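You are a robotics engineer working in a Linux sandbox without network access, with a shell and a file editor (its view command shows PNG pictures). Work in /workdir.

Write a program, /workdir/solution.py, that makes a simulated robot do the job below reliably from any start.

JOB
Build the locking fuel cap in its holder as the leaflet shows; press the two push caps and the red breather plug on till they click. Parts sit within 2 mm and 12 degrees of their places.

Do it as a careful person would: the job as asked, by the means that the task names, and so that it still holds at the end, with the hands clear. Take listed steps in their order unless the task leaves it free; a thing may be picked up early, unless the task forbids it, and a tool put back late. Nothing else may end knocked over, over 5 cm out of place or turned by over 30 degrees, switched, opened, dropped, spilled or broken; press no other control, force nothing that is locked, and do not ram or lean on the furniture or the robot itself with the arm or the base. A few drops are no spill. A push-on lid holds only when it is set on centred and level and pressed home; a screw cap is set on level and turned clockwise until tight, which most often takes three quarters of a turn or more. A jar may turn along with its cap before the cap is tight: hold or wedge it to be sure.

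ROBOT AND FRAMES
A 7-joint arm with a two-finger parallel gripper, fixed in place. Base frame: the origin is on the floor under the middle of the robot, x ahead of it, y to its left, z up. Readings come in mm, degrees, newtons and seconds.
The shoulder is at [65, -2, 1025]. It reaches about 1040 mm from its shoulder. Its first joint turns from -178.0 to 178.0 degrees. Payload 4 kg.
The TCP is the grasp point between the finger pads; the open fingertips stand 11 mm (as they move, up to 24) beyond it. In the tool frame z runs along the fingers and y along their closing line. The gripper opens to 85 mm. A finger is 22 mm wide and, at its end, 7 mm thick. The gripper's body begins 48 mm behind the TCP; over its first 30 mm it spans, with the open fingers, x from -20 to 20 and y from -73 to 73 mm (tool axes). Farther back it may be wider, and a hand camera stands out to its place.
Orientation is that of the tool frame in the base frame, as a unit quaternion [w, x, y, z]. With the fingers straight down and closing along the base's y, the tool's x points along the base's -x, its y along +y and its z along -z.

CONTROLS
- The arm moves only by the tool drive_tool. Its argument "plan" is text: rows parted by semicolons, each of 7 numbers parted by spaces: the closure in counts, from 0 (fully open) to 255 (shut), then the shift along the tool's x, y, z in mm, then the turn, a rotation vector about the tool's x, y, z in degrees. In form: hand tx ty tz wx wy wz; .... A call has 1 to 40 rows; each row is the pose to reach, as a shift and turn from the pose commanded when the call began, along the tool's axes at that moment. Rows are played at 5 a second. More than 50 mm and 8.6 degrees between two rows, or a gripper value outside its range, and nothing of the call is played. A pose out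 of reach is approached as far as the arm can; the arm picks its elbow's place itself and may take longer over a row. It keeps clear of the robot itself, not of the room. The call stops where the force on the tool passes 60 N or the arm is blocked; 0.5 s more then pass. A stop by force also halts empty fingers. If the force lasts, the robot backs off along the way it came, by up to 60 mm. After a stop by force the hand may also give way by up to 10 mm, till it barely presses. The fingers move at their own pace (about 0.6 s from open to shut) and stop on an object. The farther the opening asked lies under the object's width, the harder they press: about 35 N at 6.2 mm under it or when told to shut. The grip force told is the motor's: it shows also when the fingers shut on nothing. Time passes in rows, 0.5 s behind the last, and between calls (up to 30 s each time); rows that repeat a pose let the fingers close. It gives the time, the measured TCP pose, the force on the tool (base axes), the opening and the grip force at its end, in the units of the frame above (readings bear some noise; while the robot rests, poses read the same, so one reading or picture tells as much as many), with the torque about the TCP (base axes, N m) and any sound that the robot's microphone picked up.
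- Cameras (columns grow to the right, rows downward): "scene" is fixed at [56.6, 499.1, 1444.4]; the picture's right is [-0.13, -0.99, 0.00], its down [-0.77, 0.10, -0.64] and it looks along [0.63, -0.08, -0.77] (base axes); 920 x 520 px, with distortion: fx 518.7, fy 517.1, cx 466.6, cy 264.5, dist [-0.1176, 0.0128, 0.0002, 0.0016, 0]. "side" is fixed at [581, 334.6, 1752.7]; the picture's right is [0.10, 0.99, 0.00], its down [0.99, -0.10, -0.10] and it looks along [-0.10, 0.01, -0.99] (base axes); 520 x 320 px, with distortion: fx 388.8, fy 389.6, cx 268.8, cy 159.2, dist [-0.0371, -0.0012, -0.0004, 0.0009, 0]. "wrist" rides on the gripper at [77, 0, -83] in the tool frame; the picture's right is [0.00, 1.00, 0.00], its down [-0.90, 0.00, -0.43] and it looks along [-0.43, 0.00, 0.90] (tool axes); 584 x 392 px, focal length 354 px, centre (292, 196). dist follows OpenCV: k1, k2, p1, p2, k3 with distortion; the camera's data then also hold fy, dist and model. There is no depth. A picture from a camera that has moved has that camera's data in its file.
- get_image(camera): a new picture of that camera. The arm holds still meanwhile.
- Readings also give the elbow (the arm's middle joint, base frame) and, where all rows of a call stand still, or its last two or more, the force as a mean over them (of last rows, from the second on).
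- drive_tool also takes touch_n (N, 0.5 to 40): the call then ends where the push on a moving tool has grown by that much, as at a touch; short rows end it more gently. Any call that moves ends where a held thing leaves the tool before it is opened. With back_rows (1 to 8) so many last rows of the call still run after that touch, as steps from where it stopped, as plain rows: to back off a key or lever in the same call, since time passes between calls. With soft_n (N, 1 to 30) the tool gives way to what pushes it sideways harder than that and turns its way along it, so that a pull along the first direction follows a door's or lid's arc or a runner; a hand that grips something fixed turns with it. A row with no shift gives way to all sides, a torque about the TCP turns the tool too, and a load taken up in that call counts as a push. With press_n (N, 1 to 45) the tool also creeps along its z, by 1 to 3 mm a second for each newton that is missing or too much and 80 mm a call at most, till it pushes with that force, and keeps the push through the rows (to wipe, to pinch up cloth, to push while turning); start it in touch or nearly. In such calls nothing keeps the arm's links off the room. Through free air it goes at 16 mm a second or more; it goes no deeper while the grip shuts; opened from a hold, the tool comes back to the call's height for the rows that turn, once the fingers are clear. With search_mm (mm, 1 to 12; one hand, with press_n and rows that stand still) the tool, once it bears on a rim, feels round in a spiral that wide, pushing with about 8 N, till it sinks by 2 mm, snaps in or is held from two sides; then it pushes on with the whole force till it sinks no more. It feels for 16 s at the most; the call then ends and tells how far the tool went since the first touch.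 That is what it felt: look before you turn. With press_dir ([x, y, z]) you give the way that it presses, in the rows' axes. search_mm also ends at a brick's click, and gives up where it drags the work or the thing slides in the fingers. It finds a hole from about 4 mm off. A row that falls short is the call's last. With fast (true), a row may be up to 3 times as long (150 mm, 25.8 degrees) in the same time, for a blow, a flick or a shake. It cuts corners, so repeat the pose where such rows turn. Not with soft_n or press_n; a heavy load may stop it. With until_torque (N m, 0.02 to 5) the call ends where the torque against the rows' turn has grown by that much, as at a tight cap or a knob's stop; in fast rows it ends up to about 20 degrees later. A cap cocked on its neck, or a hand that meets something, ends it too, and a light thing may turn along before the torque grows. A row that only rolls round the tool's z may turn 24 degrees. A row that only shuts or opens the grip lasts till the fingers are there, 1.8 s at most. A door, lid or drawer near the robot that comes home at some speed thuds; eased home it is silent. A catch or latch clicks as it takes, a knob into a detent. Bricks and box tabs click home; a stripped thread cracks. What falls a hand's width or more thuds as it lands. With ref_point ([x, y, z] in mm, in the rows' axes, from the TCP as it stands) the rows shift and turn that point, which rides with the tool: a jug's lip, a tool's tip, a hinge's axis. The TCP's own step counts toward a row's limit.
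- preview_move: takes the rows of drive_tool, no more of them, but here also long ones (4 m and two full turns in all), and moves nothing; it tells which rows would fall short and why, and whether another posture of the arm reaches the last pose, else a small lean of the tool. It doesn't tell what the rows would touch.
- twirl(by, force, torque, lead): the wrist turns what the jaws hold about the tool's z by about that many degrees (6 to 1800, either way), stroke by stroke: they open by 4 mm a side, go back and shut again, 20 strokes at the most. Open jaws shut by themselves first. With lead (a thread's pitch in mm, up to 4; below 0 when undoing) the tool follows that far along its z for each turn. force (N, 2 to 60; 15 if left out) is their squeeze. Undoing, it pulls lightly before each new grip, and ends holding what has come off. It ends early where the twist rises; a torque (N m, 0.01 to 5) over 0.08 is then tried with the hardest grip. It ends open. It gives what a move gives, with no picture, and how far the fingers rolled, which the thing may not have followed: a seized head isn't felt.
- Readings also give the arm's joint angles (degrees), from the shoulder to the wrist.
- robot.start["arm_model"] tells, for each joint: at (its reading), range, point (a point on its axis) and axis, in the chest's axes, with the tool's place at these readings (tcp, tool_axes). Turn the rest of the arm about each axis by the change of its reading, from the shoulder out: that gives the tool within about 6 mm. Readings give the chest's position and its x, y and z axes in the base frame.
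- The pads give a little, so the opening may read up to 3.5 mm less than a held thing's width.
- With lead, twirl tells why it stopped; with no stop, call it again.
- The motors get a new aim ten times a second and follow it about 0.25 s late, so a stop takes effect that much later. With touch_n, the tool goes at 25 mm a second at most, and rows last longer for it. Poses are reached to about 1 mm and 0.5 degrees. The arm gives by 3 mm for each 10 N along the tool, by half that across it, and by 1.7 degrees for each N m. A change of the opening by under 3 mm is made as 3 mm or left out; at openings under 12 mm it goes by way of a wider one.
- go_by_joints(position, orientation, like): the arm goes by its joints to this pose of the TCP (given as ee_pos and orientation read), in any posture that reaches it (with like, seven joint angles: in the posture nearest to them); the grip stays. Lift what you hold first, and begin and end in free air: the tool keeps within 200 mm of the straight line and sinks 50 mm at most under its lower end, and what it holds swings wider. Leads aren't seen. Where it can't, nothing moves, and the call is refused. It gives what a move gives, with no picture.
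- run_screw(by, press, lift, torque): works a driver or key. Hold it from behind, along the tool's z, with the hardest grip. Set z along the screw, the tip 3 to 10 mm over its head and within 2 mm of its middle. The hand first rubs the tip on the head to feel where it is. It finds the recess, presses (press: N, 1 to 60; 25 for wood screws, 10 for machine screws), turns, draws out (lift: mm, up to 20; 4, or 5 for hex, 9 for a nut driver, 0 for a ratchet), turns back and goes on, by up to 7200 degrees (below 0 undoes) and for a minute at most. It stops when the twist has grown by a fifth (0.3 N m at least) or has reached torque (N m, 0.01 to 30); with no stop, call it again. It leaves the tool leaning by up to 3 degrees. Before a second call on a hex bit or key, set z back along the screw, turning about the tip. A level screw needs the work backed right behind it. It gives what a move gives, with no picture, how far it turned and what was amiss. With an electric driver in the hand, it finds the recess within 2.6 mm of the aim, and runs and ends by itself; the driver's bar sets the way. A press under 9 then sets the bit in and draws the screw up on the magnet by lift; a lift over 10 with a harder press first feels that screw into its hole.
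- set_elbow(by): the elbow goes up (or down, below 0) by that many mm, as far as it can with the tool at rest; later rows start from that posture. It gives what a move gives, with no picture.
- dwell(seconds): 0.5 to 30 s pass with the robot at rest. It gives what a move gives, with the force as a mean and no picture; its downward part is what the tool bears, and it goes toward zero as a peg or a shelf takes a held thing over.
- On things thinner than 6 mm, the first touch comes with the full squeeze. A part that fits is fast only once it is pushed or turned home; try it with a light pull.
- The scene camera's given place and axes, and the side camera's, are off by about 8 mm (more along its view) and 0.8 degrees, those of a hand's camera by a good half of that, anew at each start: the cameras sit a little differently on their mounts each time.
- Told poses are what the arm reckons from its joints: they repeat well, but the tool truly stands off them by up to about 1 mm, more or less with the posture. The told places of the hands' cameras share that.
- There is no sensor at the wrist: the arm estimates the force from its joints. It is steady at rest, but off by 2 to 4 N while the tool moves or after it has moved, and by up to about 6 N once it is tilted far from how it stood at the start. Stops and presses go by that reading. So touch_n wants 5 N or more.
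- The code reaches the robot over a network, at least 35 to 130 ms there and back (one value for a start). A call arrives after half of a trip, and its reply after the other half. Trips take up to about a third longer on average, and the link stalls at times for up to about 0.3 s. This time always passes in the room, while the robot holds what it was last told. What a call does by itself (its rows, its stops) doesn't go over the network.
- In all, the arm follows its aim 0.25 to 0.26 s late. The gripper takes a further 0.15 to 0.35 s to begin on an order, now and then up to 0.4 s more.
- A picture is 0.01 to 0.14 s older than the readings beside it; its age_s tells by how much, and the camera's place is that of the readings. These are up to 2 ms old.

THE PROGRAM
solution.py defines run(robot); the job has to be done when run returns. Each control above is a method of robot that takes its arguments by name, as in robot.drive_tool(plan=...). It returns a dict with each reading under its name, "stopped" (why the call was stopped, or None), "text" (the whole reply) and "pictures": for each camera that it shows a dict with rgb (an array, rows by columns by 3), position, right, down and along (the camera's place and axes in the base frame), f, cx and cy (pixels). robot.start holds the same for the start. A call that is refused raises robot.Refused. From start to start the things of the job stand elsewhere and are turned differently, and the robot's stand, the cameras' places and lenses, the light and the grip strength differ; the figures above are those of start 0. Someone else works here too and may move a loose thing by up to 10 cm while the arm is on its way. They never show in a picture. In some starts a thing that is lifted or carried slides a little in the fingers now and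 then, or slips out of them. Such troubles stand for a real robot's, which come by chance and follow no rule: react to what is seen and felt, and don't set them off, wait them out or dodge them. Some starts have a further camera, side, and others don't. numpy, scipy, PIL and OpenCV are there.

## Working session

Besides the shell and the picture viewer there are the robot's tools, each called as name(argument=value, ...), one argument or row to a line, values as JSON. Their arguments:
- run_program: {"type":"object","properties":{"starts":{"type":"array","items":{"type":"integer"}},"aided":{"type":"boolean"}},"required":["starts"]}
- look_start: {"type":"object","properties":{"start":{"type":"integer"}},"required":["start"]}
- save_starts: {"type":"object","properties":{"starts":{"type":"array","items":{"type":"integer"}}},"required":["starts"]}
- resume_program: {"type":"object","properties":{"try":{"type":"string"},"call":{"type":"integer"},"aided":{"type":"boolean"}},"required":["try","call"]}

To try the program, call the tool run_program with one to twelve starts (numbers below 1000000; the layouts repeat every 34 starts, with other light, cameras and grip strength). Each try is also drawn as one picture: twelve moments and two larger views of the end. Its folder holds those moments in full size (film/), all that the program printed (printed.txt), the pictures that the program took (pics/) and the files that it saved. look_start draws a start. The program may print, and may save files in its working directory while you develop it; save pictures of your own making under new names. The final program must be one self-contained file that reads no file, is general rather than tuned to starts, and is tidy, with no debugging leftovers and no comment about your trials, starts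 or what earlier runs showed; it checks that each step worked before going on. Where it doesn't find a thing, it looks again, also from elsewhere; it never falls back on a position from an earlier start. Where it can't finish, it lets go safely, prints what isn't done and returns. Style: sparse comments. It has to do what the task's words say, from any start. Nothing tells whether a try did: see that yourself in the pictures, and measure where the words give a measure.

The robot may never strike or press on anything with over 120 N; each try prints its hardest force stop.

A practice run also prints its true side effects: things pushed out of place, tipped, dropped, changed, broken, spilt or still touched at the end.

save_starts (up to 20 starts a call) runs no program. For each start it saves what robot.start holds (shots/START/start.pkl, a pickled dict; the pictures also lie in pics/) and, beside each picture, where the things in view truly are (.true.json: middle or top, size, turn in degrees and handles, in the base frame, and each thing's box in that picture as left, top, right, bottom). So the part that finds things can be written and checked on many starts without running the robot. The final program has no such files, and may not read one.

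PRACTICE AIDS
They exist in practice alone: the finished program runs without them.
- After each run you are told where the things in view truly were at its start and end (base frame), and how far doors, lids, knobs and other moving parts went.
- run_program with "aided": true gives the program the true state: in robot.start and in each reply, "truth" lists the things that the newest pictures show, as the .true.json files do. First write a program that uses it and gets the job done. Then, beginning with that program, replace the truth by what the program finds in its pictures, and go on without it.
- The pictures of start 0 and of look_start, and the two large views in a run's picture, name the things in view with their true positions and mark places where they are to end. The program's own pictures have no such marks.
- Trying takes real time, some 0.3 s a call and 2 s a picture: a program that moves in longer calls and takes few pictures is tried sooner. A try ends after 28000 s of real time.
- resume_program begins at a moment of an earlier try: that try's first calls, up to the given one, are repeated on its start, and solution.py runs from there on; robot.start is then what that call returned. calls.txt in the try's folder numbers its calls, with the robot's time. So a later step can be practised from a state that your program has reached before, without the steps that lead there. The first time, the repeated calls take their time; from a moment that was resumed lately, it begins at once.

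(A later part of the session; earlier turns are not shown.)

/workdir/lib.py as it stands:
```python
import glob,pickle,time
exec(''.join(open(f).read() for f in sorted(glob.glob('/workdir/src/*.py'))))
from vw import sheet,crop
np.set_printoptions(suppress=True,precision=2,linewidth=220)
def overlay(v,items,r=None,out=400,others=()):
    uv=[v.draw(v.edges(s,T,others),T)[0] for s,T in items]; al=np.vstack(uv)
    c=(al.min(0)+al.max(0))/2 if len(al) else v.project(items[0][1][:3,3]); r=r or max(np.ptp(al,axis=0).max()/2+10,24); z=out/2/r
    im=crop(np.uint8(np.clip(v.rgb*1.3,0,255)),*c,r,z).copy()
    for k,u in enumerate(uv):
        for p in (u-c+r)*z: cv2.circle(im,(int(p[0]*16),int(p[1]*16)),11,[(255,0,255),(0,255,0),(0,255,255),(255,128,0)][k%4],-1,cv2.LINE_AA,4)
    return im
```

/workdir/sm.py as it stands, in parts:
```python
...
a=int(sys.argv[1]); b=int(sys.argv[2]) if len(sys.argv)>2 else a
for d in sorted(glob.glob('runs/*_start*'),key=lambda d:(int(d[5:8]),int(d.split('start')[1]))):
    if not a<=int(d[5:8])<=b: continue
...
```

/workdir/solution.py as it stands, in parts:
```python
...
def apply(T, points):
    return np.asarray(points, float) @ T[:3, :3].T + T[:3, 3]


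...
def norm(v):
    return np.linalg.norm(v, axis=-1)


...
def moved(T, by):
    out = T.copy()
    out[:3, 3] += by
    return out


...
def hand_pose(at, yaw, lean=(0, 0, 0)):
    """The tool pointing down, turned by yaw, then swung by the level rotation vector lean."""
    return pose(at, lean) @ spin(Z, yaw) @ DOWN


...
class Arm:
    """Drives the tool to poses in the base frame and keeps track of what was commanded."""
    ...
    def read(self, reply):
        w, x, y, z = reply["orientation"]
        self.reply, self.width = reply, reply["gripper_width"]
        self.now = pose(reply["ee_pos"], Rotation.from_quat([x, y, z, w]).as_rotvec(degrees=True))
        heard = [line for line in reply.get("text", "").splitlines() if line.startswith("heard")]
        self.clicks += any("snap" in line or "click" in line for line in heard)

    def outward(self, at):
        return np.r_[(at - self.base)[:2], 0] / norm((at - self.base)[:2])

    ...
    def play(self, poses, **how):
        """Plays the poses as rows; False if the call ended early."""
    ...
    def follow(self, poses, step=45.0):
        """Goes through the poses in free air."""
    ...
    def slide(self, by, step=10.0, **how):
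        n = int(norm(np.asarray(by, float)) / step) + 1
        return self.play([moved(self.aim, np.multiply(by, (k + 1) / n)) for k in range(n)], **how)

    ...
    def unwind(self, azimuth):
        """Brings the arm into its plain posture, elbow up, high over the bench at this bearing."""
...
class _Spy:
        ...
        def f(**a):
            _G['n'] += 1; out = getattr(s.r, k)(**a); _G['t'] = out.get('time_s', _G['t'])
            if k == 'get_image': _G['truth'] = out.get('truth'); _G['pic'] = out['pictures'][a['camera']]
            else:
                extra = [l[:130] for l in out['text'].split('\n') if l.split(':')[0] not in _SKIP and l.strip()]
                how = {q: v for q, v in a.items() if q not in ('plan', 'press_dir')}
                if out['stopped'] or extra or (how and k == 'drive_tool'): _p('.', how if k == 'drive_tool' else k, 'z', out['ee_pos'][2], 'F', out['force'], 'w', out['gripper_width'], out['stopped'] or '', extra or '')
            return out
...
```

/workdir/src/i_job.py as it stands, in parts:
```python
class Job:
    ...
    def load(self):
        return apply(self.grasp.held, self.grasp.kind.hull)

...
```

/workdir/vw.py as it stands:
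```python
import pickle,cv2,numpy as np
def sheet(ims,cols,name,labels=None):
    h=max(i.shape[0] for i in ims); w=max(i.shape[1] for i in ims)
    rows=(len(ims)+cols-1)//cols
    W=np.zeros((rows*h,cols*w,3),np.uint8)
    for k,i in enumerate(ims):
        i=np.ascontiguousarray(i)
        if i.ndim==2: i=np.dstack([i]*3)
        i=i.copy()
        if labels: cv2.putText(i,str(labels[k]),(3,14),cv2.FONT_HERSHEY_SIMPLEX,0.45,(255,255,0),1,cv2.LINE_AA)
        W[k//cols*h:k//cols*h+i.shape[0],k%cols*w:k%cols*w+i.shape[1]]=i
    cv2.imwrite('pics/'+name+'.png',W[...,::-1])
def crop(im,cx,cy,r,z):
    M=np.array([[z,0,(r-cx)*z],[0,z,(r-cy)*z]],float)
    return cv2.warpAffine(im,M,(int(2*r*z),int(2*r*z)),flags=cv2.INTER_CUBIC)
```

```bash
cd /workdir && cut -c1-330 runs/015_start0/printed.txt; echo; cut -c1-260 runs/014_start0/printed.txt
```

```text
(58.0, 0.3, '')
(66.0, 0.0, '')
== 57.67 [400.23 300.31 740.22] 0.8695724811492083
   [(58.0, 0.6, ''), (58.0, 0.6, ''), (58.0, 0.5, ''), (58.0, 0.0, ''), (58.0, 0.4, ''), (58.0, 0.2, ''), (58.0, 0.1, '')] 
   [([400.0, 301.0, 752.0], [750.0, 755.0], 0)] [([400.0, 301.0, 752.0], [750.0, 755.0], 0)] 10.0
== 57.33 [400.05 300.46 740.22] 0.8710613445263617
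   [(58.0, 0.1, ''), (58.0, 0.0, ''), (58.0, 0.0, ''), (58.0, 0.1, ''), (58.0, 0.1, ''), (58.0, 0.1, ''), (58.0, 0.0, '')] 
   [([400.0, 301.0, 742.0], [740.0, 745.0], 0)] [([400.0, 301.0, 742.0], [740.0, 745.0], 0)] 9.800000000000068
== 57 [399.63 299.97 740.22] 0.8788200784387243
   [(57.3, 0.6, ''), (57.3, 0.9, ''), (57.3, 1.1, ''), (56.8, 0.1, ''), (56.8, 0.1, ''), (56.8, 0.0, ''), (56.8, 0.1, '')] 
   [([399.0, 300.0, 742.0], [740.0, 745.0], 0)] [([399.0, 300.0, 742.0], [740.0, 745.0], 0)] 10.600000000000023
== 56.33 [399.7  300.   740.22] 0.8871895935205062
   [(56.4, 1.2, ''), (56.8, 0.4, ''), (56.4, 0.4, ''), (56.4, 0.0, ''), (56.4, 0.1, ''), (56.4, 0.0, ''), (56.4, 0.1, '')] 
   [([399.0, 300.0, 742.0], [740.0, 745.0], 0)] [([399.0, 300.0, 742.0], [740.0, 745.0], 0)] 9.799999999999955
== 55 [399.68 300.22 740.22] 0.8907743408574046
   [(55.9, 1.5, ''), (55.9, 0.9, ''), (55.7, 0.1, ''), (55.7, 0.0, ''), (55.7, 0.1, ''), (55.7, 0.1, ''), (55.7, 0.1, '')] 
   [([399.0, 300.0, 742.0], [740.0, 745.0], 0)] [([399.0, 300.0, 742.0], [740.0, 745.0], 0)] 10.299999999999955
== 52 [399.52 299.95 740.22] 0.8752206729382492
   [(52.4, 0.7, ''), (52.9, 0.8, ''), (52.9, 1.2, ''), (52.0, 0.1, ''), (52.0, 0.1, ''), (52.0, 0.0, ''), (52.0, 0.1, '')] 
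   [([399.0, 300.0, 742.0], [740.0, 745.0], 0)] [([399.0, 300.0, 742.0], [740.0, 745.0], 0)] 10.0
== 48 [399.35 299.99 740.22] 0.8812360834026123
   [(48.3, 1.1, ''), (48.3, 1.6, ''), (48.3, 1.0, ''), (48.1, 0.1, ''), (48.1, 0.1, ''), (48.1, 0.1, ''), (48.1, 0.1, '')] 
   [([400.0, 301.0, 742.0], [740.0, 745.0], 0)] [([400.0, 301.0, 742.0], [740.0, 745.0], 0)] 5.7999999999999545
== 42 [400.31 300.53 740.22] 0.8966376599526928
   [(42.8, 1.9, ''), (42.8, 1.3, ''), (42.8, 1.8, ''), (42.8, 1.5, ''), (42.8, 2.6, ''), (42.8, 1.8, ''), (42.8, 2.1, '')] 
   [([401.0, 301.0, 752.0], [750.0, 755.0], 0)] [([401.0, 300.0, 753.0], [750.0, 755.0], 0)] 10.099999999999909
== wall3 [400.59 300.62 740.22] 0.8291736845169063
   [(9.7, 20.9, ''), (9.7, 20.3, ''), (9.7, 20.5, ''), (9.7, 20.3, ''), (9.7, 20.3, ''), (9.7, 20.4, ''), (9.7, 20.0, '')] 
   [([401.0, 301.0, 753.0], [750.0, 755.0], 0)] [([401.0, 301.0, 753.0], [750.0, 756.0], 0)] 10.5
== wall0 [401.46 300.75 740.22] 0.8367725619200989
   [(9.2, 34.9, ''), (9.2, 35.2, ''), (9.2, 34.9, ''), (9.2, 34.7, ''), (9.2, 34.4, ''), (9.2, 34.7, ''), (9.2, 34.7, '')] 
   [([402.0, 301.0, 752.0], [749.0, 754.0], 0)] [([403.0, 301.0, 752.0], [750.0, 755.0], 0)] 9.699999999999932

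== 57.67 [282.48 496.86 760.22] 0.9036593215532674
   grip err [-0.18 -0.46  0.86] z 777.1 F [-0.1, 0.3, 0.3] w 58.0 0.2 []
   wait err [-0.18 -0.46  0.86] z 777.1 F [-0.2, 0.4, 0.4] w 58.0 0.0 []
   up8 err [-0.28 -0.26  0.46] z 784.7 F [-0.1, 0.0, 0.4] w 58.0 0.2 []
[([282.0, 497.0, 770.0], [768.0, 773.0], 0)] [-0.58  0.03  7.58] 7.600000000000023 [ 0.2  -0.27  0.  ] 0.7959156400806128
   shake err [ 0.29 -0.04  0.47] z 784.9 F [0.3, 0.1, 0.8] w 58.0 0.4 []
[([282.0, 497.0, 770.0], [768.0, 773.0], 0)] [-0.16 -0.27  7.46] 7.7999999999999545 [ 0.15 -0.23  0.  ] 0.8001964017902061
== 57.33 [282.24 497.27 760.22] 0.9058884370992919
   grip err [ 0.16 -0.57  0.47] z 776.7 F [0.6, 0.8, -0.7] w 58.0 0.1 []
   wait err [ 0.16 -0.57  0.47] z 776.7 F [0.6, 0.8, -0.7] w 58.0 0.2 []
   up8 err [-0.04 -0.17  0.27] z 784.5 F [-0.1, 1.3, -0.9] w 58.0 0.1 []
[([282.0, 498.0, 770.0], [768.0, 773.0], 0)] [0.09 0.16 7.51] 7.7999999999999545 [ 0.08 -0.05  0.  ] 0.8104206381636083
   shake err [-0.38  0.09 -0.09] z 784.1 F [-0.5, 0.4, 0.0] w 58.0 0.1 []
[([282.0, 498.0, 770.0], [767.0, 772.0], 0)] [-0.47  0.08  7.32] 7.399999999999977 [-0.1   0.08 -0.  ] 0.8177367212571077
== 57 [281.88 497.41 760.22] 0.8826357431160766
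   grip err [-0.28  0.09  0.17] z 776.4 F [-0.8, 0.7, -0.8] w 57.5 1.7 []
   wait err [-0.28 -0.01  0.17] z 776.4 F [-0.8, 0.7, -1.0] w 58.0 3.1 []
   up8 err [-0.18 -0.51  0.07] z 784.3 F [-0.5, 0.4, -1.0] w 57.3 0.6 []
[([282.0, 497.0, 770.0], [768.0, 773.0], 0)] [ 0.23 -1.24  6.89] 7.899999999999977 [-0.39 -0.4   0.  ] 0.7985148928994282
   shake err [-0.12 -0.14  0.19] z 784.5 F [0.3, 1.6, -0.1] w 56.8 0.1 []
[([326.0, 495.0, 761.0], [751.0, 771.0], 14)] [ 0.22 -1.54  6.47] 8.100000000000023 [-0.66 -0.09  0.  ] 0.0886789365783033
== 56.67 [281.91 496.8  760.22] 0.2366034391654856
```

```bash
cd /workdir && cat ex.py; cat tr.py; awk '/======== 8 cover/{p=1} /======== 9 cap/{p=0} p' runs/025_start17/log.txt | cut -c1-200 | grep -v "measure_shell" | head -70
```

```text
# offline examine test on logged 'locate' pairs: ex.py runs [kinds] [all]
from rl import *
from c7 import NAME
from multiprocessing import Pool
cv2.setNumThreads(1)
def scene_of(l):
    S=Scene.__new__(Scene); S.holder=l['holder']; S.bench=S.holder[2,3]; S.white=l['white']; S.loose=[]; S.shell=l['shell']
    S.assembly=[(sh,T) for sh,T in zip([SHELL]+[s.kind.shape for s in STEPS],l['assembly'])]; S.flats=[(S.holder,(61,45),PLATE_TOP)]
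    return S
def cases(run):
    for d in sorted(glob.glob('runs/%03d_start*'%run)):
        L=pickle.load(open(d+'/shots.pkl','rb')); B={t['name']:t for l in L for t in l['truth'] or [] if 'board' in t['name']}; i=0; seen=set()
        while i<len(L)-1:
            if L[i]['tag'].endswith('locate') and L[i+1]['tag'].endswith('locate'):
                v=mk(L[i]); w=mk(L[i+1]); A=np.c_[v.cam[:3,2],-w.cam[:3,2]]; at=v.eye+v.cam[:3,2]*np.linalg.lstsq(A,w.eye-v.eye,rcond=None)[0][0]
                key=(L[i]['kind'],tuple(at.round(-1)))
                if key not in seen: seen.add(key); yield d,i,L[i:i+2],B,at
                i+=1
            i+=1
def one(c):
    d,i,ls,B,at=c; V=[mk(l) for l in ls]; S=scene_of(ls[0]); k=KN[ls[0]['kind']]
    for t in B.values(): S.flats.append((pose((*t['centre'][:2],S.bench),Z*t['yaw']),(95,95),BOARD_TOP))
    tr=[t for l in ls for t in l['truth'] if NAME.get(t['name'])==k.name and norm(t['centre']-at)<40]
    t=min(tr,key=lambda t:norm(t['centre']-at)) if tr else None
    t0=time.time(); p=S.examine(V,Part(k,pose(at-k.middle))); t0=time.time()-t0
    lk=S.likeness(V,k,p.T)
    dd=norm(t['centre']-p.middle) if t else 99; dt=abs(p.tilt-t['tilt']) if t else 0
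    if k in(CAM,SPRING,PLATE,GASKET,COVER) and t: dt=min(dt,abs(180-p.tilt-t['tilt']))
    bad=(p.score<.55 or dd>1.6 or dt>4 or t['tilt']>3) if t else p.score>.25
    return bad,k.name,p.score,t is not None,'%s %d %s %.2f lk %.2f d %.1f tilt %.0f/%s %.0fs'%(d[5:],i,k.name,p.score,lk,dd,p.tilt,t and t['tilt'],t0)
if __name__=='__main__':
    C=[c for r in sys.argv[1].split(',') for c in cases(int(r)) if len(sys.argv)<3 or c[2][0]['kind'] in sys.argv[2]]
    with Pool(2) as P: R=P.map(one,C,1)
    for r in R:
        if r[0]: print(r[4])
    for k in KN:
        s=[r[2] for r in R if r[1]==k and r[3]]; f=[r[2] for r in R if r[1]==k and not r[3]]
        if s: print(k,len(s),'%.2f/%.2f'%(min(s),np.median(s)),'false %.2f'%max(f) if f else '',end='; ')
import pickle,json,glob,os
def truth(i):
    out={}
    for f in glob.glob(f'shots/{i}/pics/*.true.json'):
        for a in json.load(open(f))['things']:
            out[(a['name'],tuple(a['centre']))]=a
    return list(out.values())
def start(i): return pickle.load(open(f'shots/{i}/start.pkl','rb'))
 310   505  advance ======== 8 cover
 315   514    examine -> cover 0.82 at [695.18 354.51 760.22] yaw 125 tilt 0 TRUE d[-0.2  0.5 -0.4] yaw -37.0 tilt 0 foot 760.0 pic 103
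 315   514   take tilt 5 yaw -145 open 56 give 1.8 cost 13 swing 0 posture [31.11 70.83  6.39]
 318   522    take fit pic 104 q 0.81 d [0.09 0.2  0.  ] r [ 0.   -0.    0.03]
 320   525    . {'touch_n': 8} z 780.2 F [2.7, -1.0, 1.0] w 56.4  
 321   525    take fit pic 105 q 0.83 d [-0.17  0.03  0.  ] r [ 0.   -0.   -0.33]
 323   528   take -> w 41.7 f 43.5
 324   528    measure_load fit pic 106 q 0.70 d [-0.12  0.03  0.  ] r [ 0.   -0.   -0.04]
 325   531     lag 7 [-0.38  0.25 -0.12] [-0.38  0.25 -0.12]
 326   531      measure_load fit pic 107 q 0.69 d [ 0.01 -0.01  0.  ] r [ 0.   -0.   -0.03]
 326   531      shell_in fit pic 107 q 0.76 d [0.36 0.36 0.41] r [ 0.   -0.    0.08]
 327   532     lag 1 [-0.48 -0.03 -0.43] [-0.48 -0.03 -0.43]
 328   532      measure_load fit pic 108 q 0.70 d [-0.03 -0.01  0.  ] r [ 0.   -0.    0.01]
 328   532      shell_in fit pic 108 q 0.77 d [0.29 0.42 0.41] r [ 0.   -0.    0.08]
 329   533     lag 1 [ 0.65 -0.14 -0.33] [ 0.65 -0.14 -0.33]
 329   533    align -> goal z 805.5 now-goal [ 0.65 -0.14]
 330   535    . {'touch_n': 7} z 814.8 F [2.1, 1.7, 2.1] w 41.7 stopped in row 8: the force on the tool changed by as much as was asked; the commanded pose now lies on the row's line, as far along as 
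 331   552    . {'press_n': 10, 'search_mm': 2} z 810.0 F [-2.6, -5.6, 10.5] w 41.7  ['the tool went since the first touch: [1.9, -2.6, -4.4]']
 331   552    lag 8 [ 2.5 -2.3 -4.8] [ 2.5 -2.3 -4.8]
 332   553    lag 1 [0.  0.1 0. ] [0.  0.1 0. ]
 333   555    lag 2 [0. 0. 0.] [0. 0. 0.]
 334   557    lag 6 [-0.5  1.  -6.4] [-0.5  1.  -6.4]
 334   557  advance ======== 8 cover
 339   564    examine_seat -> 0.22 d [0.07 0.2  6.24] tilt 1 pic 110 TRUE d[ 3.1 -1.6  6.2] yaw -29.0 tilt 14 foot 784.0
 339   564    examine -> cover 0.60 at [525.51 396.43 768.25] yaw 75 tilt 0 TRUE d[-0.5 -3.4 22.6] yaw -29.0 tilt 14 foot 784.0 pic 110
 339   564   relocate 
 339   564   make_room 
 339   564    TROUBLE the hand can't get at the cover pic 110
 339   564  recover 
 341   574  advance ======== 8 cover
 346   583    examine_seat -> 0.29 d [0.75 0.31 3.24] tilt 4 pic 112 TRUE d[ 3.2 -1.9  6.1] yaw -29.0 tilt 14 foot 784.0
 346   583    examine -> cover 0.87 at [524.91 395.45 759.27] yaw 44 tilt 18 TRUE d[ 0.4 -2.3 31.6] yaw -29.0 tilt 14 foot 784.0 pic 112
 346   583   relocate 
 346   583   make_room 
 346   583    TROUBLE the hand can't get at the cover pic 112
 346   583  recover 
 348   592  advance ======== 8 cover
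 353   600    examine_seat -> 0.23 d [0.   0.24 6.27] tilt 2 pic 114 TRUE d[ 3.1 -1.7  6.1] yaw -29.0 tilt 14 foot 784.0
 353   600    examine -> cover 0.62 at [525.65 396.41 768.26] yaw 135 tilt 0 TRUE d[-0.7 -3.4 22.5] yaw -29.0 tilt 14 foot 784.0 pic 114
 353   600   relocate 
 353   600   make_room 
 353   600    TROUBLE the hand can't get at the cover pic 114
 353   600  recover 
 355   610  advance ======== 8 cover
 360   618    examine_seat -> 0.29 d [0.67 0.35 3.06] tilt 4 pic 116 TRUE d[ 3.3 -2.   6.1] yaw -29.0 tilt 14 foot 784.0
 360   618    examine -> cover 0.79 at [531.11 397.56 758.35] yaw 76 tilt 3 TRUE d[-6.  -4.6 32.5] yaw -29.0 tilt 14 foot 784.0 pic 116
 360   618   relocate 
 360   618   make_room 
 360   618    TROUBLE the hand can't get at the cover pic 116
 360   618  recover 
 362   628  advance ======== 8 cover
 367   636    examine_seat -> 0.23 d [0.05 0.19 6.22] tilt 1 pic 118 TRUE d[ 3.1 -1.7  6.1] yaw -29.0 tilt 14 foot 784.0
 367   636    examine -> cover 0.58 at [525.55 396.24 768.26] yaw 15 tilt 0 TRUE d[-0.6 -3.2 22.5] yaw -29.0 tilt 14 foot 784.0 pic 118
 367   636    search_for ('cover', 0)
 372   644    search_for -> []
 372   644    search_for ('cover', 1)
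 383   660    search_for -> []
 388   670    examine_seat -> 0.30 d [0.86 0.43 3.43] tilt 4 pic 127 TRUE d[ 3.3 -1.9  6.1] yaw -29.0 tilt 14 foot 784.0
 388   670    examine -> cover 0.79 at [522.57 395.81 765.13] yaw 1 tilt 5 TRUE d[ 2.4 -2.7 25.7] yaw -29.0 tilt 14 foot 784.0 pic 127
 388   670   relocate 
 388   670   make_room 
 388   670    TROUBLE the hand can't get at the cover pic 127
 388   670  recover 
 390   680  advance ======== 8 cover
 395   688    examine_seat -> 0.23 d [-0.07  0.33  6.24] tilt 2 pic 129 TRUE d[ 3.1 -1.7  6.1] yaw -29.0 tilt 14 foot 784.0
 395   688    examine -> cover 0.71 at [526.26 396.57 765.26] yaw 0 tilt 8 TRUE d[-1.1 -3.6 25.5] yaw -29.0 tilt 14 foot 784.0 pic 129
 395   688   relocate 
 395   688   make_room 
 395   688    TROUBLE the hand can't get at the cover pic 129
 395   688  recover 
```

```bash
cd /workdir && python rl.py 25 17 106,107,108,109,110,104,105,103 90 o; grep -h "examine -> cover" runs/02[35]*/log.txt | cut -c1-140 | head; awk '/======== 8 cover/{p=1} /======== 9 cap/{p=0} p' runs/025_start1/log.txt | cut -c1-200 | grep -v "measure_shell" | head -30
```

```text
 353   568    examine -> cover 0.91 at [748.54 248.9  760.05] yaw 133 tilt 0 TRUE d[-0.5  0.1 -0.2] yaw -48.0 tilt 0 foot 760.0 pic 111
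 382   550    examine -> cover 0.91 at [674.55 240.9  760.35] yaw 118 tilt 0 TRUE d[ 0.4 -0.9 -0.5] yaw -62.0 tilt 0 foot 760.0 pic 127
 315   514    examine -> cover 0.82 at [695.18 354.51 760.22] yaw 125 tilt 0 TRUE d[-0.2  0.5 -0.4] yaw -37.0 tilt 0 foot 760.0 pic 103
 339   564    examine -> cover 0.60 at [525.51 396.43 768.25] yaw 75 tilt 0 TRUE d[-0.5 -3.4 22.6] yaw -29.0 tilt 14 foot 784.0 pic 110
 346   583    examine -> cover 0.87 at [524.91 395.45 759.27] yaw 44 tilt 18 TRUE d[ 0.4 -2.3 31.6] yaw -29.0 tilt 14 foot 784.0 pic 112
 353   600    examine -> cover 0.62 at [525.65 396.41 768.26] yaw 135 tilt 0 TRUE d[-0.7 -3.4 22.5] yaw -29.0 tilt 14 foot 784.0 pic 114
 360   618    examine -> cover 0.79 at [531.11 397.56 758.35] yaw 76 tilt 3 TRUE d[-6.  -4.6 32.5] yaw -29.0 tilt 14 foot 784.0 pic 116
 367   636    examine -> cover 0.58 at [525.55 396.24 768.26] yaw 15 tilt 0 TRUE d[-0.6 -3.2 22.5] yaw -29.0 tilt 14 foot 784.0 pic 118
 388   670    examine -> cover 0.79 at [522.57 395.81 765.13] yaw 1 tilt 5 TRUE d[ 2.4 -2.7 25.7] yaw -29.0 tilt 14 foot 784.0 pic 127
 395   688    examine -> cover 0.71 at [526.26 396.57 765.26] yaw 0 tilt 8 TRUE d[-1.1 -3.6 25.5] yaw -29.0 tilt 14 foot 784.0 pic 129
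 377   542  advance ======== 8 cover
 382   550    examine -> cover 0.91 at [674.55 240.9  760.35] yaw 118 tilt 0 TRUE d[ 0.4 -0.9 -0.5] yaw -62.0 tilt 0 foot 760.0 pic 127
 382   550   take tilt 0 yaw -167 open 56 give 1.8 cost 6 swing 0 posture [71.95 65.8  -8.23]
 385   557    take fit pic 128 q 0.95 d [-0.19  0.24  0.  ] r [ 0.   -0.   -0.48]
 387   560    . {'touch_n': 8} z 780.3 F [-0.9, 1.2, 0.7] w 55.9  
 388   560    take fit pic 129 q 0.94 d [-0.02 -0.32  0.  ] r [ 0.   -0.   -0.09]
 390   563   take -> w 41.6 f 35.7
 391   563    measure_load fit pic 130 q 0.90 d [0.15 0.1  0.  ] r [ 0.   -0.    0.27]
 392   565     lag 8 [-0.74 -0.07 -0.7 ] [-0.74 -0.07 -0.7 ]
 393   565      measure_load fit pic 131 q 0.90 d [-0.04 -0.06  0.  ] r [ 0.  -0.  -0.1]
 393   565      shell_in fit pic 131 q 0.69 d [-0.17 -0.1   0.05] r [-0.    0.    0.03]
 394   566     lag 1 [ 0.13 -0.1   0.35] [ 0.13 -0.1   0.35]
 395   566      measure_load fit pic 132 q 0.91 d [ 0.   -0.02  0.  ] r [ 0.   -0.    0.04]
 395   566      shell_in fit pic 132 q 0.68 d [-0.03  0.13  0.13] r [-0.    0.    0.05]
 396   567     lag 1 [-0.32 -0.45 -0.13] [-0.32 -0.45 -0.13]
 396   567    align -> goal z 806.3 now-goal [-0.32 -0.45]
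 397   570    . {'touch_n': 7} z 814.9 F [0.0, 0.5, 1.2] w 41.6 stopped in row 8: the force on the tool changed by as much as was asked; the commanded pose now lies on the row's line, as far along as 
 398   587    . {'press_n': 10, 'search_mm': 2} z 813.0 F [0.4, -2.3, 9.9] w 41.6  ['the tool went since the first touch: [-2.4, 0.1, -1.8]']
 398   587    lag 8 [-2.2  0.4 -1.9] [-2.2  0.4 -1.9]
 399   588    lag 4 [-3.1  1.  -6.7] [-3.1  1.  -6.7]
 400   589     lag 1 [-2.45  0.36 -6.5 ] [-2.45  0.36 -6.5 ]
 401   589      measure_load fit pic 133 q 0.74 d [-0.21 -0.67  0.  ] r [ 0.   -0.   -1.98]
 401   589      shell_in fit pic 133 q 0.69 d [-0.04 -0.23  0.2 ] r [ 0.   -0.   -0.08]
 402   590     lag 2 [ 0.05  0.55 -0.1 ] [ 0.05  0.55 -0.1 ]
 403   590      measure_load fit pic 134 q 0.72 d [0.03 0.01 0.  ] r [ 0.   -0.   -0.05]
 403   590      shell_in fit pic 134 q 0.69 d [-0.   -0.5   0.23] r [ 0.  0. -0.]
 404   591     lag 1 [ 0.18  0.79 -0.33] [ 0.18  0.79 -0.33]
 404   591    align -> goal z 806.4 now-goal [0.18 0.79]
 405   594    . {'touch_n': 7} z 813.1 F [-0.5, 1.2, 1.9] w 41.6 stopped in row 10: the force on the tool changed by as much as was asked; the commanded pose now lies on the row's line, as far along a
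 406   601    . {'press_n': 10, 'search_mm': 2} z 805.0 F [-1.9, 0.4, -0.2] w 41.6 stopped in row 8: it sank and bears again, or is held from two sides; the commanded pose is now the measured one ['th
```

View /workdir/pics/a.png

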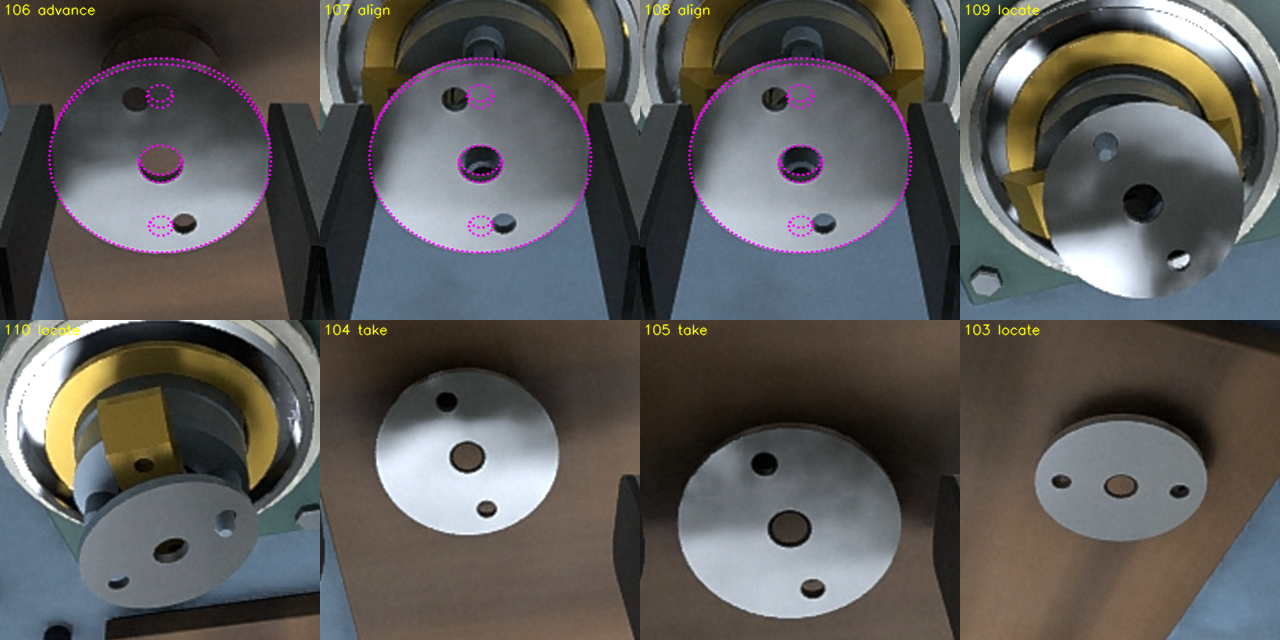

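```bash
cd /workdir && cat > x6.py <<'EOF'


def run(robot):
    np.set_printoptions(suppress=True, precision=1, linewidth=200)
    a = Arm(robot); a.unwind(45)
    T = hand_pose((500, 400, 860), -45); a.follow([T]); a.aim = a.aim
    base = a.aim.copy()
    def show(name, f, n=10):
        out = []
        for k in range(n):
            f(k); out.append((a.now - a.aim)[:3, 3])
        o = np.array(out); print(name); print(' x', o[:, 0]); print(' y', o[:, 1]); print(' z', o[:, 2])
    show('still1', lambda k: a.play([a.aim]))
    show('still5', lambda k: a.play([a.aim] * 5), 6)
    show('dwell', lambda k: a.read(robot.dwell(seconds=1)), 4)
    show('down1', lambda k: a.slide(-Z * 1, 2))
    show('down.3', lambda k: a.slide(-Z * .3, 2))
    show('down5touch', lambda k: a.slide(-Z * 5, 1.2, touch_n=7), 8)
    show('updown', lambda k: a.slide(Z * 10 * (-1) ** k, 3))
    show('x.2', lambda k: a.slide(X * .2, 3))
    show('updown+still', lambda k: a.play([moved(a.aim, Z * 10 * (-1) ** k)] * 4))
    print(a.reply['text'])
EOF
cat src/*.py x6.py > solution.py
```

```text
(no output)
```

run_program(
  starts=[1],
  aided=true,
)

```text
start 1: the program ran to its end; ended at 93 s after 80 calls; force stops 0; side effects: none; picture: runs/026_start1/film.png
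truly, at the start (base frame, mm): fuel cap barrel middle [614.0, 470.0, 755.0], turned 45.0 degrees; seal spring middle [309.0, 576.0, 763.0], turned -65.0 degrees; seal plate middle [349.0, 489.0, 761.0], turned -65.0 degrees; rubber gasket middle [222.0, 536.0, 762.0], turned -65.0 degrees; latch body middle [426.0, 322.0, 749.0], turned -76.0 degrees; drive cam middle [492.0, 504.0, 745.0], turned 15.0 degrees; brass latch middle [632.0, 198.0, 757.0], turned -64.0 degrees; brass latch middle [650.0, 143.0, 757.0], turned -78.0 degrees; latch cover middle [675.0, 240.0, 761.0], turned -62.0 degrees; push cap middle [364.0, 304.0, 745.0], turned -98.0 degrees; push cap middle [670.0, 379.0, 745.0], turned 169.0 degrees; breather plug middle [630.0, 101.0, 758.0], turned 92.0 degrees; fuel cap shell middle [522.0, 395.0, 771.0], turned -45.0 degrees; ring board middle [286.0, 513.0, 751.0], turned -65.0 degrees; latch board middle [642.0, 172.0, 751.0], turned -72.0 degrees
truly, at the end (base frame, mm): fuel cap barrel middle [614.0, 470.0, 755.0], turned 45.0 degrees; seal spring middle [309.0, 576.0, 763.0], turned -65.0 degrees; seal plate middle [349.0, 489.0, 761.0], turned -65.0 degrees; rubber gasket middle [222.0, 536.0, 762.0], turned -65.0 degrees; latch body middle [426.0, 322.0, 749.0], turned -76.0 degrees; drive cam middle [492.0, 504.0, 745.0], turned 15.0 degrees; brass latch middle [632.0, 198.0, 757.0], turned -64.0 degrees; brass latch middle [650.0, 143.0, 757.0], turned -78.0 degrees; latch cover middle [675.0, 240.0, 761.0], turned -62.0 degrees; push cap middle [364.0, 304.0, 745.0], turned -98.0 degrees; push cap middle [670.0, 379.0, 745.0], turned 169.0 degrees; breather plug middle [630.0, 101.0, 758.0], turned 92.0 degrees; fuel cap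 shell middle [522.0, 395.0, 771.0], turned -45.0 degrees; ring board middle [286.0, 513.0, 751.0], turned -65.0 degrees; leaflet middle [649.0, 636.0, 873.0], turned -44.0 degrees; latch board middle [642.0, 172.0, 751.0], turned -72.0 degrees
still1
 x [-0.2 -0.2 -0.2 -0.2 -0.2 -0.2 -0.2 -0.2 -0.2 -0.2]
 y [-0.7 -0.7 -0.7 -0.7 -0.7 -0.7 -0.7 -0.7 -0.7 -0.7]
 z [-0.8 -0.6 -0.8 -0.8 -0.8 -0.8 -0.8 -0.8 -0.8 -0.8]
still5
 x [-0.2 -0.2 -0.2 -0.2 -0.2 -0.2]
 y [-0.7 -0.7 -0.7 -0.7 -0.7 -0.7]
 z [-0.8 -0.8 -0.8 -0.8 -0.8 -0.8]
dwell
 x [-0.2 -0.2 -0.2 -0.2]
 y [-0.7 -0.7 -0.7 -0.7]
 z [-0.8 -0.8 -0.8 -0.8]
down1
 x [-0.5 -0.3 -0.2 -0.2 -0.2  0.   0.2 -0.1  0.   0.1]
 y [-0.7 -0.8 -0.7 -0.8 -0.6 -0.5 -0.2 -0.4 -0.5 -0.4]
 z [-0.9 -0.9 -0.9  0.  -0.4 -0.5 -0.8 -0.9 -1.1 -0.9]
down.3
 x [-0.1  0.  -0.1 -0.1  0.   0.  -0.3 -0.3 -0.3 -0.3]
 y [-0.5 -0.5 -0.5 -0.7 -0.6 -0.6 -0.7 -0.7 -0.7 -0.7]
 z [-0.9 -0.5 -0.2 -1.1 -0.7 -0.3 -1.1 -0.8 -0.4 -0.1]
down5touch
 x [-0.3  0.1 -0.3 -0.3 -0.1 -0.2  0.2  0. ]
 y [-0.6 -0.3 -0.6 -0.7 -0.6 -0.5 -0.5 -0.9]
 z [-0.8 -0.7 -0.4 -0.8 -0.7 -0.7 -0.9 -0.3]
updown
 x [ 0.3 -0.1 -0.5 -0.3 -0.2 -0.3  0.3  0.4 -0.2  0. ]
 y [-0.6 -0.3 -0.2 -0.3 -0.4 -0.2 -0.7 -0.4 -0.7 -0.6]
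 z [-1.  -1.  -0.2 -0.6 -0.3 -0.3  0.  -0.6 -0.8 -0.9]
x.2
 x [-0.2 -0.4 -0.6 -0.8 -0.9 -1.1  0.3 -0.  -0.1 -0.4]
 y [-0.6 -0.6 -0.6 -0.6 -0.6 -0.6 -0.5 -0.4 -0.3 -0.3]
 z [-0.5 -0.6 -0.6 -0.6 -0.6 -0.6 -0.6 -0.5 -0.5 -0.5]
updown+still
 x [-0.3 -0.6 -0.4 -0.9 -0.5 -0.8 -0.4 -0.7 -1.  -0.6]
 y [-0.5 -0.8 -0.5 -1.1 -0.6 -0.7 -0.3 -0.6 -0.7 -0.2]
 z [-0.3 -0.5 -0.6 -0.6 -0.5 -0.8 -0.6 -0.5 -0.8 -0.6]
time_s: 92.6
ee_pos: [501.5, 399.6, 806.3]
orientation: [0.001, 0.381, 0.925, 0.001]
force: [-0.5, 1.4, 0.6]
mean force: [-0.38, 1.4, 0.31]
ft_torque: [-0.07, -0.08, 0.08]
gripper_width: 85.3
finger_force: 0.0
joint angles: [46.8, 51.8, 9.6, 71.2, -8.9, 57.7, 99.1]
elbow: [291.0, 238.1, 1284.1]
joints allow a turn about the tool's z of: [300.0, -110.0]
chest position: [0.1, 0.0, 1024.9]
chest axes: [[1.0, 0.0, 0.0], [0.0, 1.0, 0.0], [0.0, 0.0, 1.0]]
```

```bash
cd /workdir && cat > x6.py <<'EOF'


def run(robot):
    np.set_printoptions(suppress=True, precision=2, linewidth=200)
    a = Arm(robot); a.unwind(45)
    rng = np.random.default_rng(1); R = {}
    tip = np.array([0, 0, 30.])
    for trial in range(30):
        gain = (0, .6, 1)[trial % 3]
        G = hand_pose((500 + rng.uniform(-60, 30), 400 + rng.uniform(-40, 40), 850), -45 - 90 * (trial // 3 % 3))
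        a.follow([moved(G, (40, -50, 40)), moved(G, 20 * Z)]); a.follow([moved(G, 6 * Z)], 6)
        es = []
        for k in range(6):
            e = apply(G, tip) - apply(a.now, tip); es.append(e[:2])
            a.play([moved(a.aim, (*(e[:2] * gain * (k < 3)), -1.5))])
        R.setdefault(gain, []).append(es)
    for g, es in R.items():
        es = np.array(es); print(g, 'rms', np.sqrt((es ** 2).sum(2).mean(0)), 'max', norm(es).max(0))
    d = np.diff(np.array(R[0]), axis=1); print('increments', np.sqrt((d ** 2).sum(2).mean(0)))
    print(np.array(R[0])[:4].transpose(0, 2, 1))
EOF
cat src/*.py x6.py > solution.py
```

```text
(no output)
```

run_program(
  starts=[1],
  aided=true,
)

```text
start 1: the program ran to its end; ended at 248 s after 241 calls; force stops 0; side effects: none; picture: runs/027_start1/film.png
truly, at the start (base frame, mm): fuel cap barrel middle [614.0, 470.0, 755.0], turned 45.0 degrees; seal spring middle [309.0, 576.0, 763.0], turned -65.0 degrees; seal plate middle [349.0, 489.0, 761.0], turned -65.0 degrees; rubber gasket middle [222.0, 536.0, 762.0], turned -65.0 degrees; latch body middle [426.0, 322.0, 749.0], turned -76.0 degrees; drive cam middle [492.0, 504.0, 745.0], turned 15.0 degrees; brass latch middle [632.0, 198.0, 757.0], turned -64.0 degrees; brass latch middle [650.0, 143.0, 757.0], turned -78.0 degrees; latch cover middle [675.0, 240.0, 761.0], turned -62.0 degrees; push cap middle [364.0, 304.0, 745.0], turned -98.0 degrees; push cap middle [670.0, 379.0, 745.0], turned 169.0 degrees; breather plug middle [630.0, 101.0, 758.0], turned 92.0 degrees; fuel cap shell middle [522.0, 395.0, 771.0], turned -45.0 degrees; ring board middle [286.0, 513.0, 751.0], turned -65.0 degrees; latch board middle [642.0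, 172.0, 751.0], turned -72.0 degrees
truly, at the end (base frame, mm): fuel cap barrel middle [614.0, 470.0, 755.0], turned 45.0 degrees; seal spring middle [309.0, 576.0, 763.0], turned -65.0 degrees; seal plate middle [349.0, 489.0, 761.0], turned -65.0 degrees; rubber gasket middle [222.0, 536.0, 762.0], turned -65.0 degrees; latch body middle [426.0, 322.0, 749.0], turned -76.0 degrees; drive cam middle [492.0, 504.0, 745.0], turned 15.0 degrees; brass latch middle [632.0, 198.0, 757.0], turned -64.0 degrees; brass latch middle [650.0, 143.0, 757.0], turned -78.0 degrees; latch cover middle [675.0, 240.0, 761.0], turned -62.0 degrees; push cap middle [364.0, 304.0, 745.0], turned -98.0 degrees; push cap middle [670.0, 379.0, 745.0], turned 169.0 degrees; breather plug middle [630.0, 101.0, 758.0], turned 92.0 degrees; fuel cap shell middle [522.0, 395.0, 771.0], turned -45.0 degrees; leaflet middle [649.0, 636.0, 873.0], turned -44.0 degrees; latch board middle [642.0, 172.0, 751.0], turned -72.0 degrees; ring board middle [286.0, 513.0, 751.0], turned -65.0 degrees
0 rms [0.69 0.57 0.56 0.59 0.53 0.51] max [1.37 1.11 1.2  1.01 1.09 0.89]
0.6 rms [0.69 0.53 0.6  0.47 0.38 0.32] max [1.19 0.9  0.92 0.93 0.67 0.65]
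1 rms [0.55 0.69 0.53 0.61 0.47 0.53] max [1.11 0.95 1.02 1.29 0.68 0.73]
increments [0.25 0.24 0.29 0.26 0.18]
[[[ 1.37  1.09  1.19  0.99  1.09  0.89]
  [-0.07 -0.21 -0.21 -0.21 -0.11 -0.11]]

 [[-0.04  0.06 -0.14  0.16 -0.19 -0.04]
  [-0.04 -0.14  0.06 -0.24 -0.27 -0.14]]

 [[-0.19  0.11  0.01  0.13  0.21  0.01]
  [-0.   -0.1  -0.1  -0.34 -0.1   0.1 ]]

 [[-0.09  0.09  0.19  0.11 -0.01  0.11]
  [-0.31 -0.27  0.03 -0.21 -0.17 -0.31]]]
```

```bash
cd /workdir && cat > x6.py <<'EOF'


def run(robot):
    import pickle
    a = Arm(robot); a.unwind(45)
    rng = np.random.default_rng(1); log = []
    def go(tag, by, n=1):
        a.play([moved(a.aim, np.multiply(by, (k + 1) / n)) for k in range(n)]); log.append((tag, a.aim, a.now, a.reply['joint angles']))
    G = hand_pose((500, 400, 900), -45); out = a.outward(G[:3, 3]); tan = np.cross(Z, out)
    a.follow([G])
    for k in range(16): go('tan', tan * .25)
    for k in range(12): go('tan-', -tan * .25)
    for k in range(16): go('out', out * .25)
    for k in range(12): go('out-', -out * .25)
    for k in range(16): go('tanz', tan * .25 - 1.5 * Z)
    for k in range(16): go('tanz-', -tan * .25 - 1.5 * Z)
    for k in range(16): go('outz', out * .25 - 1.5 * Z)
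    for k in range(16): go('outz-', -out * .25 - 1.5 * Z)
    a.follow([G])
    for k in range(40): go('rnd', np.r_[rng.normal(0, .5, 2), -2.5])
    pickle.dump((log, out, tan), open('d.pkl', 'wb'))
EOF
cat src/*.py x6.py > solution.py
```

```text
(no output)
```

run_program(
  starts=[1],
)

```text
start 1: the program ran to its end; ended at 132 s after 163 calls; force stops 0; side effects: none; picture: runs/028_start1/film.png
truly, at the start (base frame, mm): fuel cap barrel middle [614.0, 470.0, 755.0], turned 45.0 degrees; seal spring middle [309.0, 576.0, 763.0], turned -65.0 degrees; seal plate middle [349.0, 489.0, 761.0], turned -65.0 degrees; rubber gasket middle [222.0, 536.0, 762.0], turned -65.0 degrees; latch body middle [426.0, 322.0, 749.0], turned -76.0 degrees; drive cam middle [492.0, 504.0, 745.0], turned 15.0 degrees; brass latch middle [632.0, 198.0, 757.0], turned -64.0 degrees; brass latch middle [650.0, 143.0, 757.0], turned -78.0 degrees; latch cover middle [675.0, 240.0, 761.0], turned -62.0 degrees; push cap middle [364.0, 304.0, 745.0], turned -98.0 degrees; push cap middle [670.0, 379.0, 745.0], turned 169.0 degrees; breather plug middle [630.0, 101.0, 758.0], turned 92.0 degrees; fuel cap shell middle [522.0, 395.0, 771.0], turned -45.0 degrees; ring board middle [286.0, 513.0, 751.0], turned -65.0 degrees; latch board middle [642.0, 172.0, 751.0], turned -72.0 degrees
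truly, at the end (base frame, mm): fuel cap barrel middle [614.0, 470.0, 755.0], turned 45.0 degrees; seal spring middle [309.0, 576.0, 763.0], turned -65.0 degrees; seal plate middle [349.0, 489.0, 761.0], turned -65.0 degrees; rubber gasket middle [222.0, 536.0, 762.0], turned -65.0 degrees; latch body middle [426.0, 322.0, 749.0], turned -76.0 degrees; drive cam middle [492.0, 504.0, 745.0], turned 15.0 degrees; brass latch middle [632.0, 198.0, 757.0], turned -64.0 degrees; brass latch middle [650.0, 143.0, 757.0], turned -78.0 degrees; latch cover middle [675.0, 240.0, 761.0], turned -62.0 degrees; push cap middle [364.0, 304.0, 745.0], turned -98.0 degrees; push cap middle [670.0, 379.0, 745.0], turned 169.0 degrees; breather plug middle [630.0, 101.0, 758.0], turned 92.0 degrees; fuel cap shell middle [522.0, 395.0, 771.0], turned -45.0 degrees; ring board middle [286.0, 513.0, 751.0], turned -65.0 degrees; latch board middle [642.0, 172.0, 751.0], turned -72.0 degrees; leaflet middle [649.0, 636.0, 873.0], turned -44.0 degrees
```

```bash
cd /workdir && cat > q.py <<'EOF'
from lib import *
log,out,tan=pickle.load(open('runs/028_start1/d.pkl','rb'))
np.set_printoptions(precision=1)
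B=np.array([tan,out,Z])
for tag in dict.fromkeys(l[0] for l in log):
    L=[l for l in log if l[0]==tag]; e=np.array([B@(l[2]-l[1])[:3,3] for l in L])
    if tag!='rnd':
        print(tag); print(' t',e[:,0]); print(' o',e[:,1]); print(' z',e[:,2])
        if tag in('tan','out'): print(np.array([l[3] for l in L]).T[[0,1,2,3]])
    else:
        c=np.diff([B@l[1][:3,3] for l in L],axis=0); r=np.diff([B@l[2][:3,3] for l in L],axis=0)
        np.set_printoptions(precision=2)
        for k in (0,1): p=np.polyfit(c[:,k],r[:,k],1); print(p,np.std(r[:,k]-np.polyval(p,c[:,k])),e[:,k].std(),np.corrcoef(e[1:,k],e[:-1,k])[0,1])
        print(e[:,0]);print(c[:,0])
EOF
python q.py
```

```text
tan
 t [-0.6 -0.8 -1.1 -1.3 -0.2 -0.5 -0.9 -1.1 -1.4 -0.7 -1.  -1.3 -1.5 -1.8 -0.9 -1.1]
 o [-0.8 -0.6 -0.6 -0.6 -0.5 -0.4 -0.5 -0.5 -0.5 -0.6 -0.7 -0.7 -0.7 -0.7 -0.7 -0.7]
 z [-0.8 -0.6 -0.7 -0.7 -1.  -0.9 -0.9 -0.9 -0.9 -1.  -0.9 -0.9 -0.9 -0.9 -0.9 -0.8]
[[47.4 47.4 47.4 47.4 47.5 47.5 47.5 47.5 47.5 47.6 47.6 47.6 47.6 47.6 47.7 47.7]
 [45.5 45.5 45.5 45.5 45.5 45.5 45.5 45.5 45.5 45.5 45.5 45.5 45.5 45.5 45.5 45.5]
 [10.9 10.9 10.9 10.9 10.9 10.9 10.9 10.9 10.9 10.9 10.9 10.9 10.9 10.9 10.9 10.9]
 [65.6 65.6 65.6 65.6 65.6 65.6 65.6 65.6 65.6 65.7 65.7 65.7 65.7 65.7 65.7 65.7]]
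tan-
 t [-0.9 -0.6 -1.5 -1.1 -0.9 -0.6 -0.4 -1.2 -0.9 -0.6 -0.4 -0.1]
 o [-0.7 -0.7 -0.8 -0.8 -0.8 -0.8 -0.8 -0.4 -0.5 -0.5 -0.5 -0.5]
 z [-0.8 -0.8 -0.8 -0.8 -0.8 -0.8 -0.8 -0.7 -0.7 -0.7 -0.7 -0.7]
out
 t [-0.1 -0.8 -0.4 -0.5 -0.6 -0.3 -0.3 -0.3 -0.3 -0.3 -0.3 -0.3 -0.3 -0.2 -0.3 -0.4]
 o [-0.7 -0.  -0.5 -1.  -1.2 -0.1 -0.5 -0.8 -1.  -1.3 -0.5 -0.8 -1.  -1.2 -1.5 -0.7]
 z [-0.7 -0.7 -0.5 -0.2 -0.3 -0.2 -0.4 -0.3 -0.4 -0.4 -0.1 -0.2 -0.1 -0.1 -0.1 -0.5]
[[47.5 47.3 47.4 47.4 47.4 47.4 47.4 47.4 47.4 47.4 47.4 47.4 47.4 47.4 47.4 47.3]
 [45.5 45.6 45.6 45.6 45.6 45.7 45.7 45.7 45.7 45.7 45.9 45.9 45.9 45.9 45.9 46. ]
 [10.9 10.9 10.9 10.9 10.9 10.9 10.9 10.9 10.9 10.9 10.8 10.8 10.8 10.8 10.8 10.8]
 [65.6 65.3 65.4 65.4 65.4 65.1 65.1 65.1 65.1 65.1 64.8 64.8 64.8 64.8 64.8 64.5]]
out-
 t [-0.3 -0.3 -0.3 -0.3 -0.3 -0.3 -0.4 -0.4 -0.4 -0.4 -0.4 -0.6]
 o [-0.4 -1.1 -0.9 -0.6 -0.4 -0.1 -0.9 -0.7 -0.4 -0.2  0.1 -0.7]
 z [-0.5 -0.1 -0.2 -0.2 -0.2 -0.2 -0.2 -0.2 -0.3 -0.3 -0.3 -0.2]
tanz
 t [-0.7 -1.  -1.3 -1.3 -0.8 -1.  -1.1 -1.3 -0.5 -0.9 -1.2 -1.5 -1.9 -1.1 -1.3 -1.6]
 o [-0.6 -0.8 -0.7 -0.6 -0.6 -0.9 -0.8 -0.5 -0.7 -0.6 -0.9 -0.7 -0.8 -0.5 -0.6 -1.1]
 z [-0.4 -0.1 -0.  -0.1 -0.6 -0.4  0.1 -1.2 -0.  -0.1 -1.  -0.3 -0.2 -1.1 -0.4 -0. ]
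tanz-
 t [-1.5 -1.  -1.  -1.1 -1.8 -1.4 -1.2 -1.  -0.8 -1.5 -1.2 -1.1 -0.8 -0.5 -0.3 -1.2]
 o [-1.  -1.  -1.  -0.6 -0.5 -0.6 -0.4 -0.6 -0.7 -0.7 -0.6 -0.8 -0.8 -0.8 -0.6 -0.6]
 z [-0.6 -0.5 -0.4 -0.2 -0.8 -0.2 -0.3 -0.7 -0.1 -0.6 -0.3 -0.  -1.1 -0.   0.1  0.1]
outz
 t [-1.  -1.  -0.7 -1.  -1.  -0.9 -0.9 -0.9 -1.  -0.9 -0.9 -0.7 -0.8 -0.8 -1.1 -0.9]
 o [-0.8 -0.8 -0.8 -1.2 -1.2 -1.1 -1.  -1.4 -1.  -1.3 -1.9 -0.8 -1.1 -1.3 -1.8 -2. ]
 z [-0.6 -0.3  0.1 -0.8 -0.2 -0.  -1.  -0.2 -0.8  0.1 -1.  -0.2 -0.4 -0.4 -0.  -1.3]
outz-
 t [-0.6 -0.8 -0.8 -1.  -0.8 -0.8 -0.7 -0.9 -1.1 -1.  -0.9 -1.3 -1.2 -1.3 -0.5 -0.9]
 o [-1.5 -1.6 -1.2 -1.1 -0.8 -1.5 -1.3 -1.2 -1.  -0.5 -0.8 -0.4 -1.6 -1.1 -0.9 -1.1]
 z [-0.5 -0.3 -0.3 -0.3 -0.  -0.5  0.2 -0.7 -0.  -0.2 -0.5 -0.2 -0.9 -0.2 -0.1 -1. ]
[0.81 0.  ] 0.32901787131292315 0.2916223088076728 0.34445034628345617
[ 0.8  -0.03] 0.39400787615633087 0.3099374064640909 0.14011142031403492
[-0.51 -0.   -0.2  -0.59 -0.63 -0.83 -0.67 -0.2  -0.09 -0.23 -0.03 -0.17 -0.43 -0.12 -0.35 -0.4  -0.52 -0.15  0.19  0.23 -0.2   0.06 -0.15 -0.04 -0.25 -0.74 -0.23 -0.74 -0.07 -0.62 -0.83 -0.65 -0.6  -0.82 -0.16 -0.08
 -0.37 -0.73 -0.07 -0.15]
[-0.59 -0.14  0.4  -0.01  0.19  0.19  0.38 -0.12  0.17 -0.1  -0.06  0.21 -0.1   0.01 -1.12  0.88  0.03 -0.44 -0.02  0.16 -0.33  0.07 -0.2   0.13 -0.41 -0.43 -0.69 -0.32  0.3   0.08 -0.08 -0.24  0.2   0.65 -0.52  0.55
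  0.25 -0.43 -0.13]
```

```bash
cd /workdir && cat > ins.py <<'EOF'
import glob,sys,re
# insert summary: ins.py run [lastrun] [kinds]
a=int(sys.argv[1]); b=int(sys.argv[2]) if len(sys.argv)>2 else a; R={}
for d in sorted(glob.glob('runs/*_start*')):
    if not a<=int(d[5:8])<=b: continue
    try: L=open(d+'/log.txt').read().split('\n')
    except FileNotFoundError: continue
    goal=None
    for l in L:
        t=l[11:].strip()
        if t.startswith('advance'): cur=t.split()[-1]; goal=None
        elif t.startswith('align ->'): goal=float(t.split()[4]); R.setdefault(cur,[]).append('%s:%s'%(d.split('start')[1],re.sub(r'\s+',',',t.split('[')[1].strip(' ]'))))
        elif goal and t.startswith(". {'") :
            z=float(t.split(' z ')[1].split()[0]); R[cur][-1]+=' %s%.1f'%('S' if 'search' in t else 'P' if 'press' in t else 't' if 'stopped' in t else '',z-goal)
for k,v in R.items():
    if len(sys.argv)<4 or k in sys.argv[3]: print(k,' | '.join(v))
EOF
python ins.py 23 25
```

```text
Traceback (most recent call last):
  File "/workdir/ins.py", line 12, in <module>
    elif t.startswith('align ->'): goal=float(t.split()[4]); R.setdefault(cur,[]).append('%s:%s'%(d.split('start')[1],re.sub(r'\s+',',',t.split('[')[1].strip(' ]'))))
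                                                                          ^^^
NameError: name 'cur' is not defined. Did you mean: 'chr'?
```

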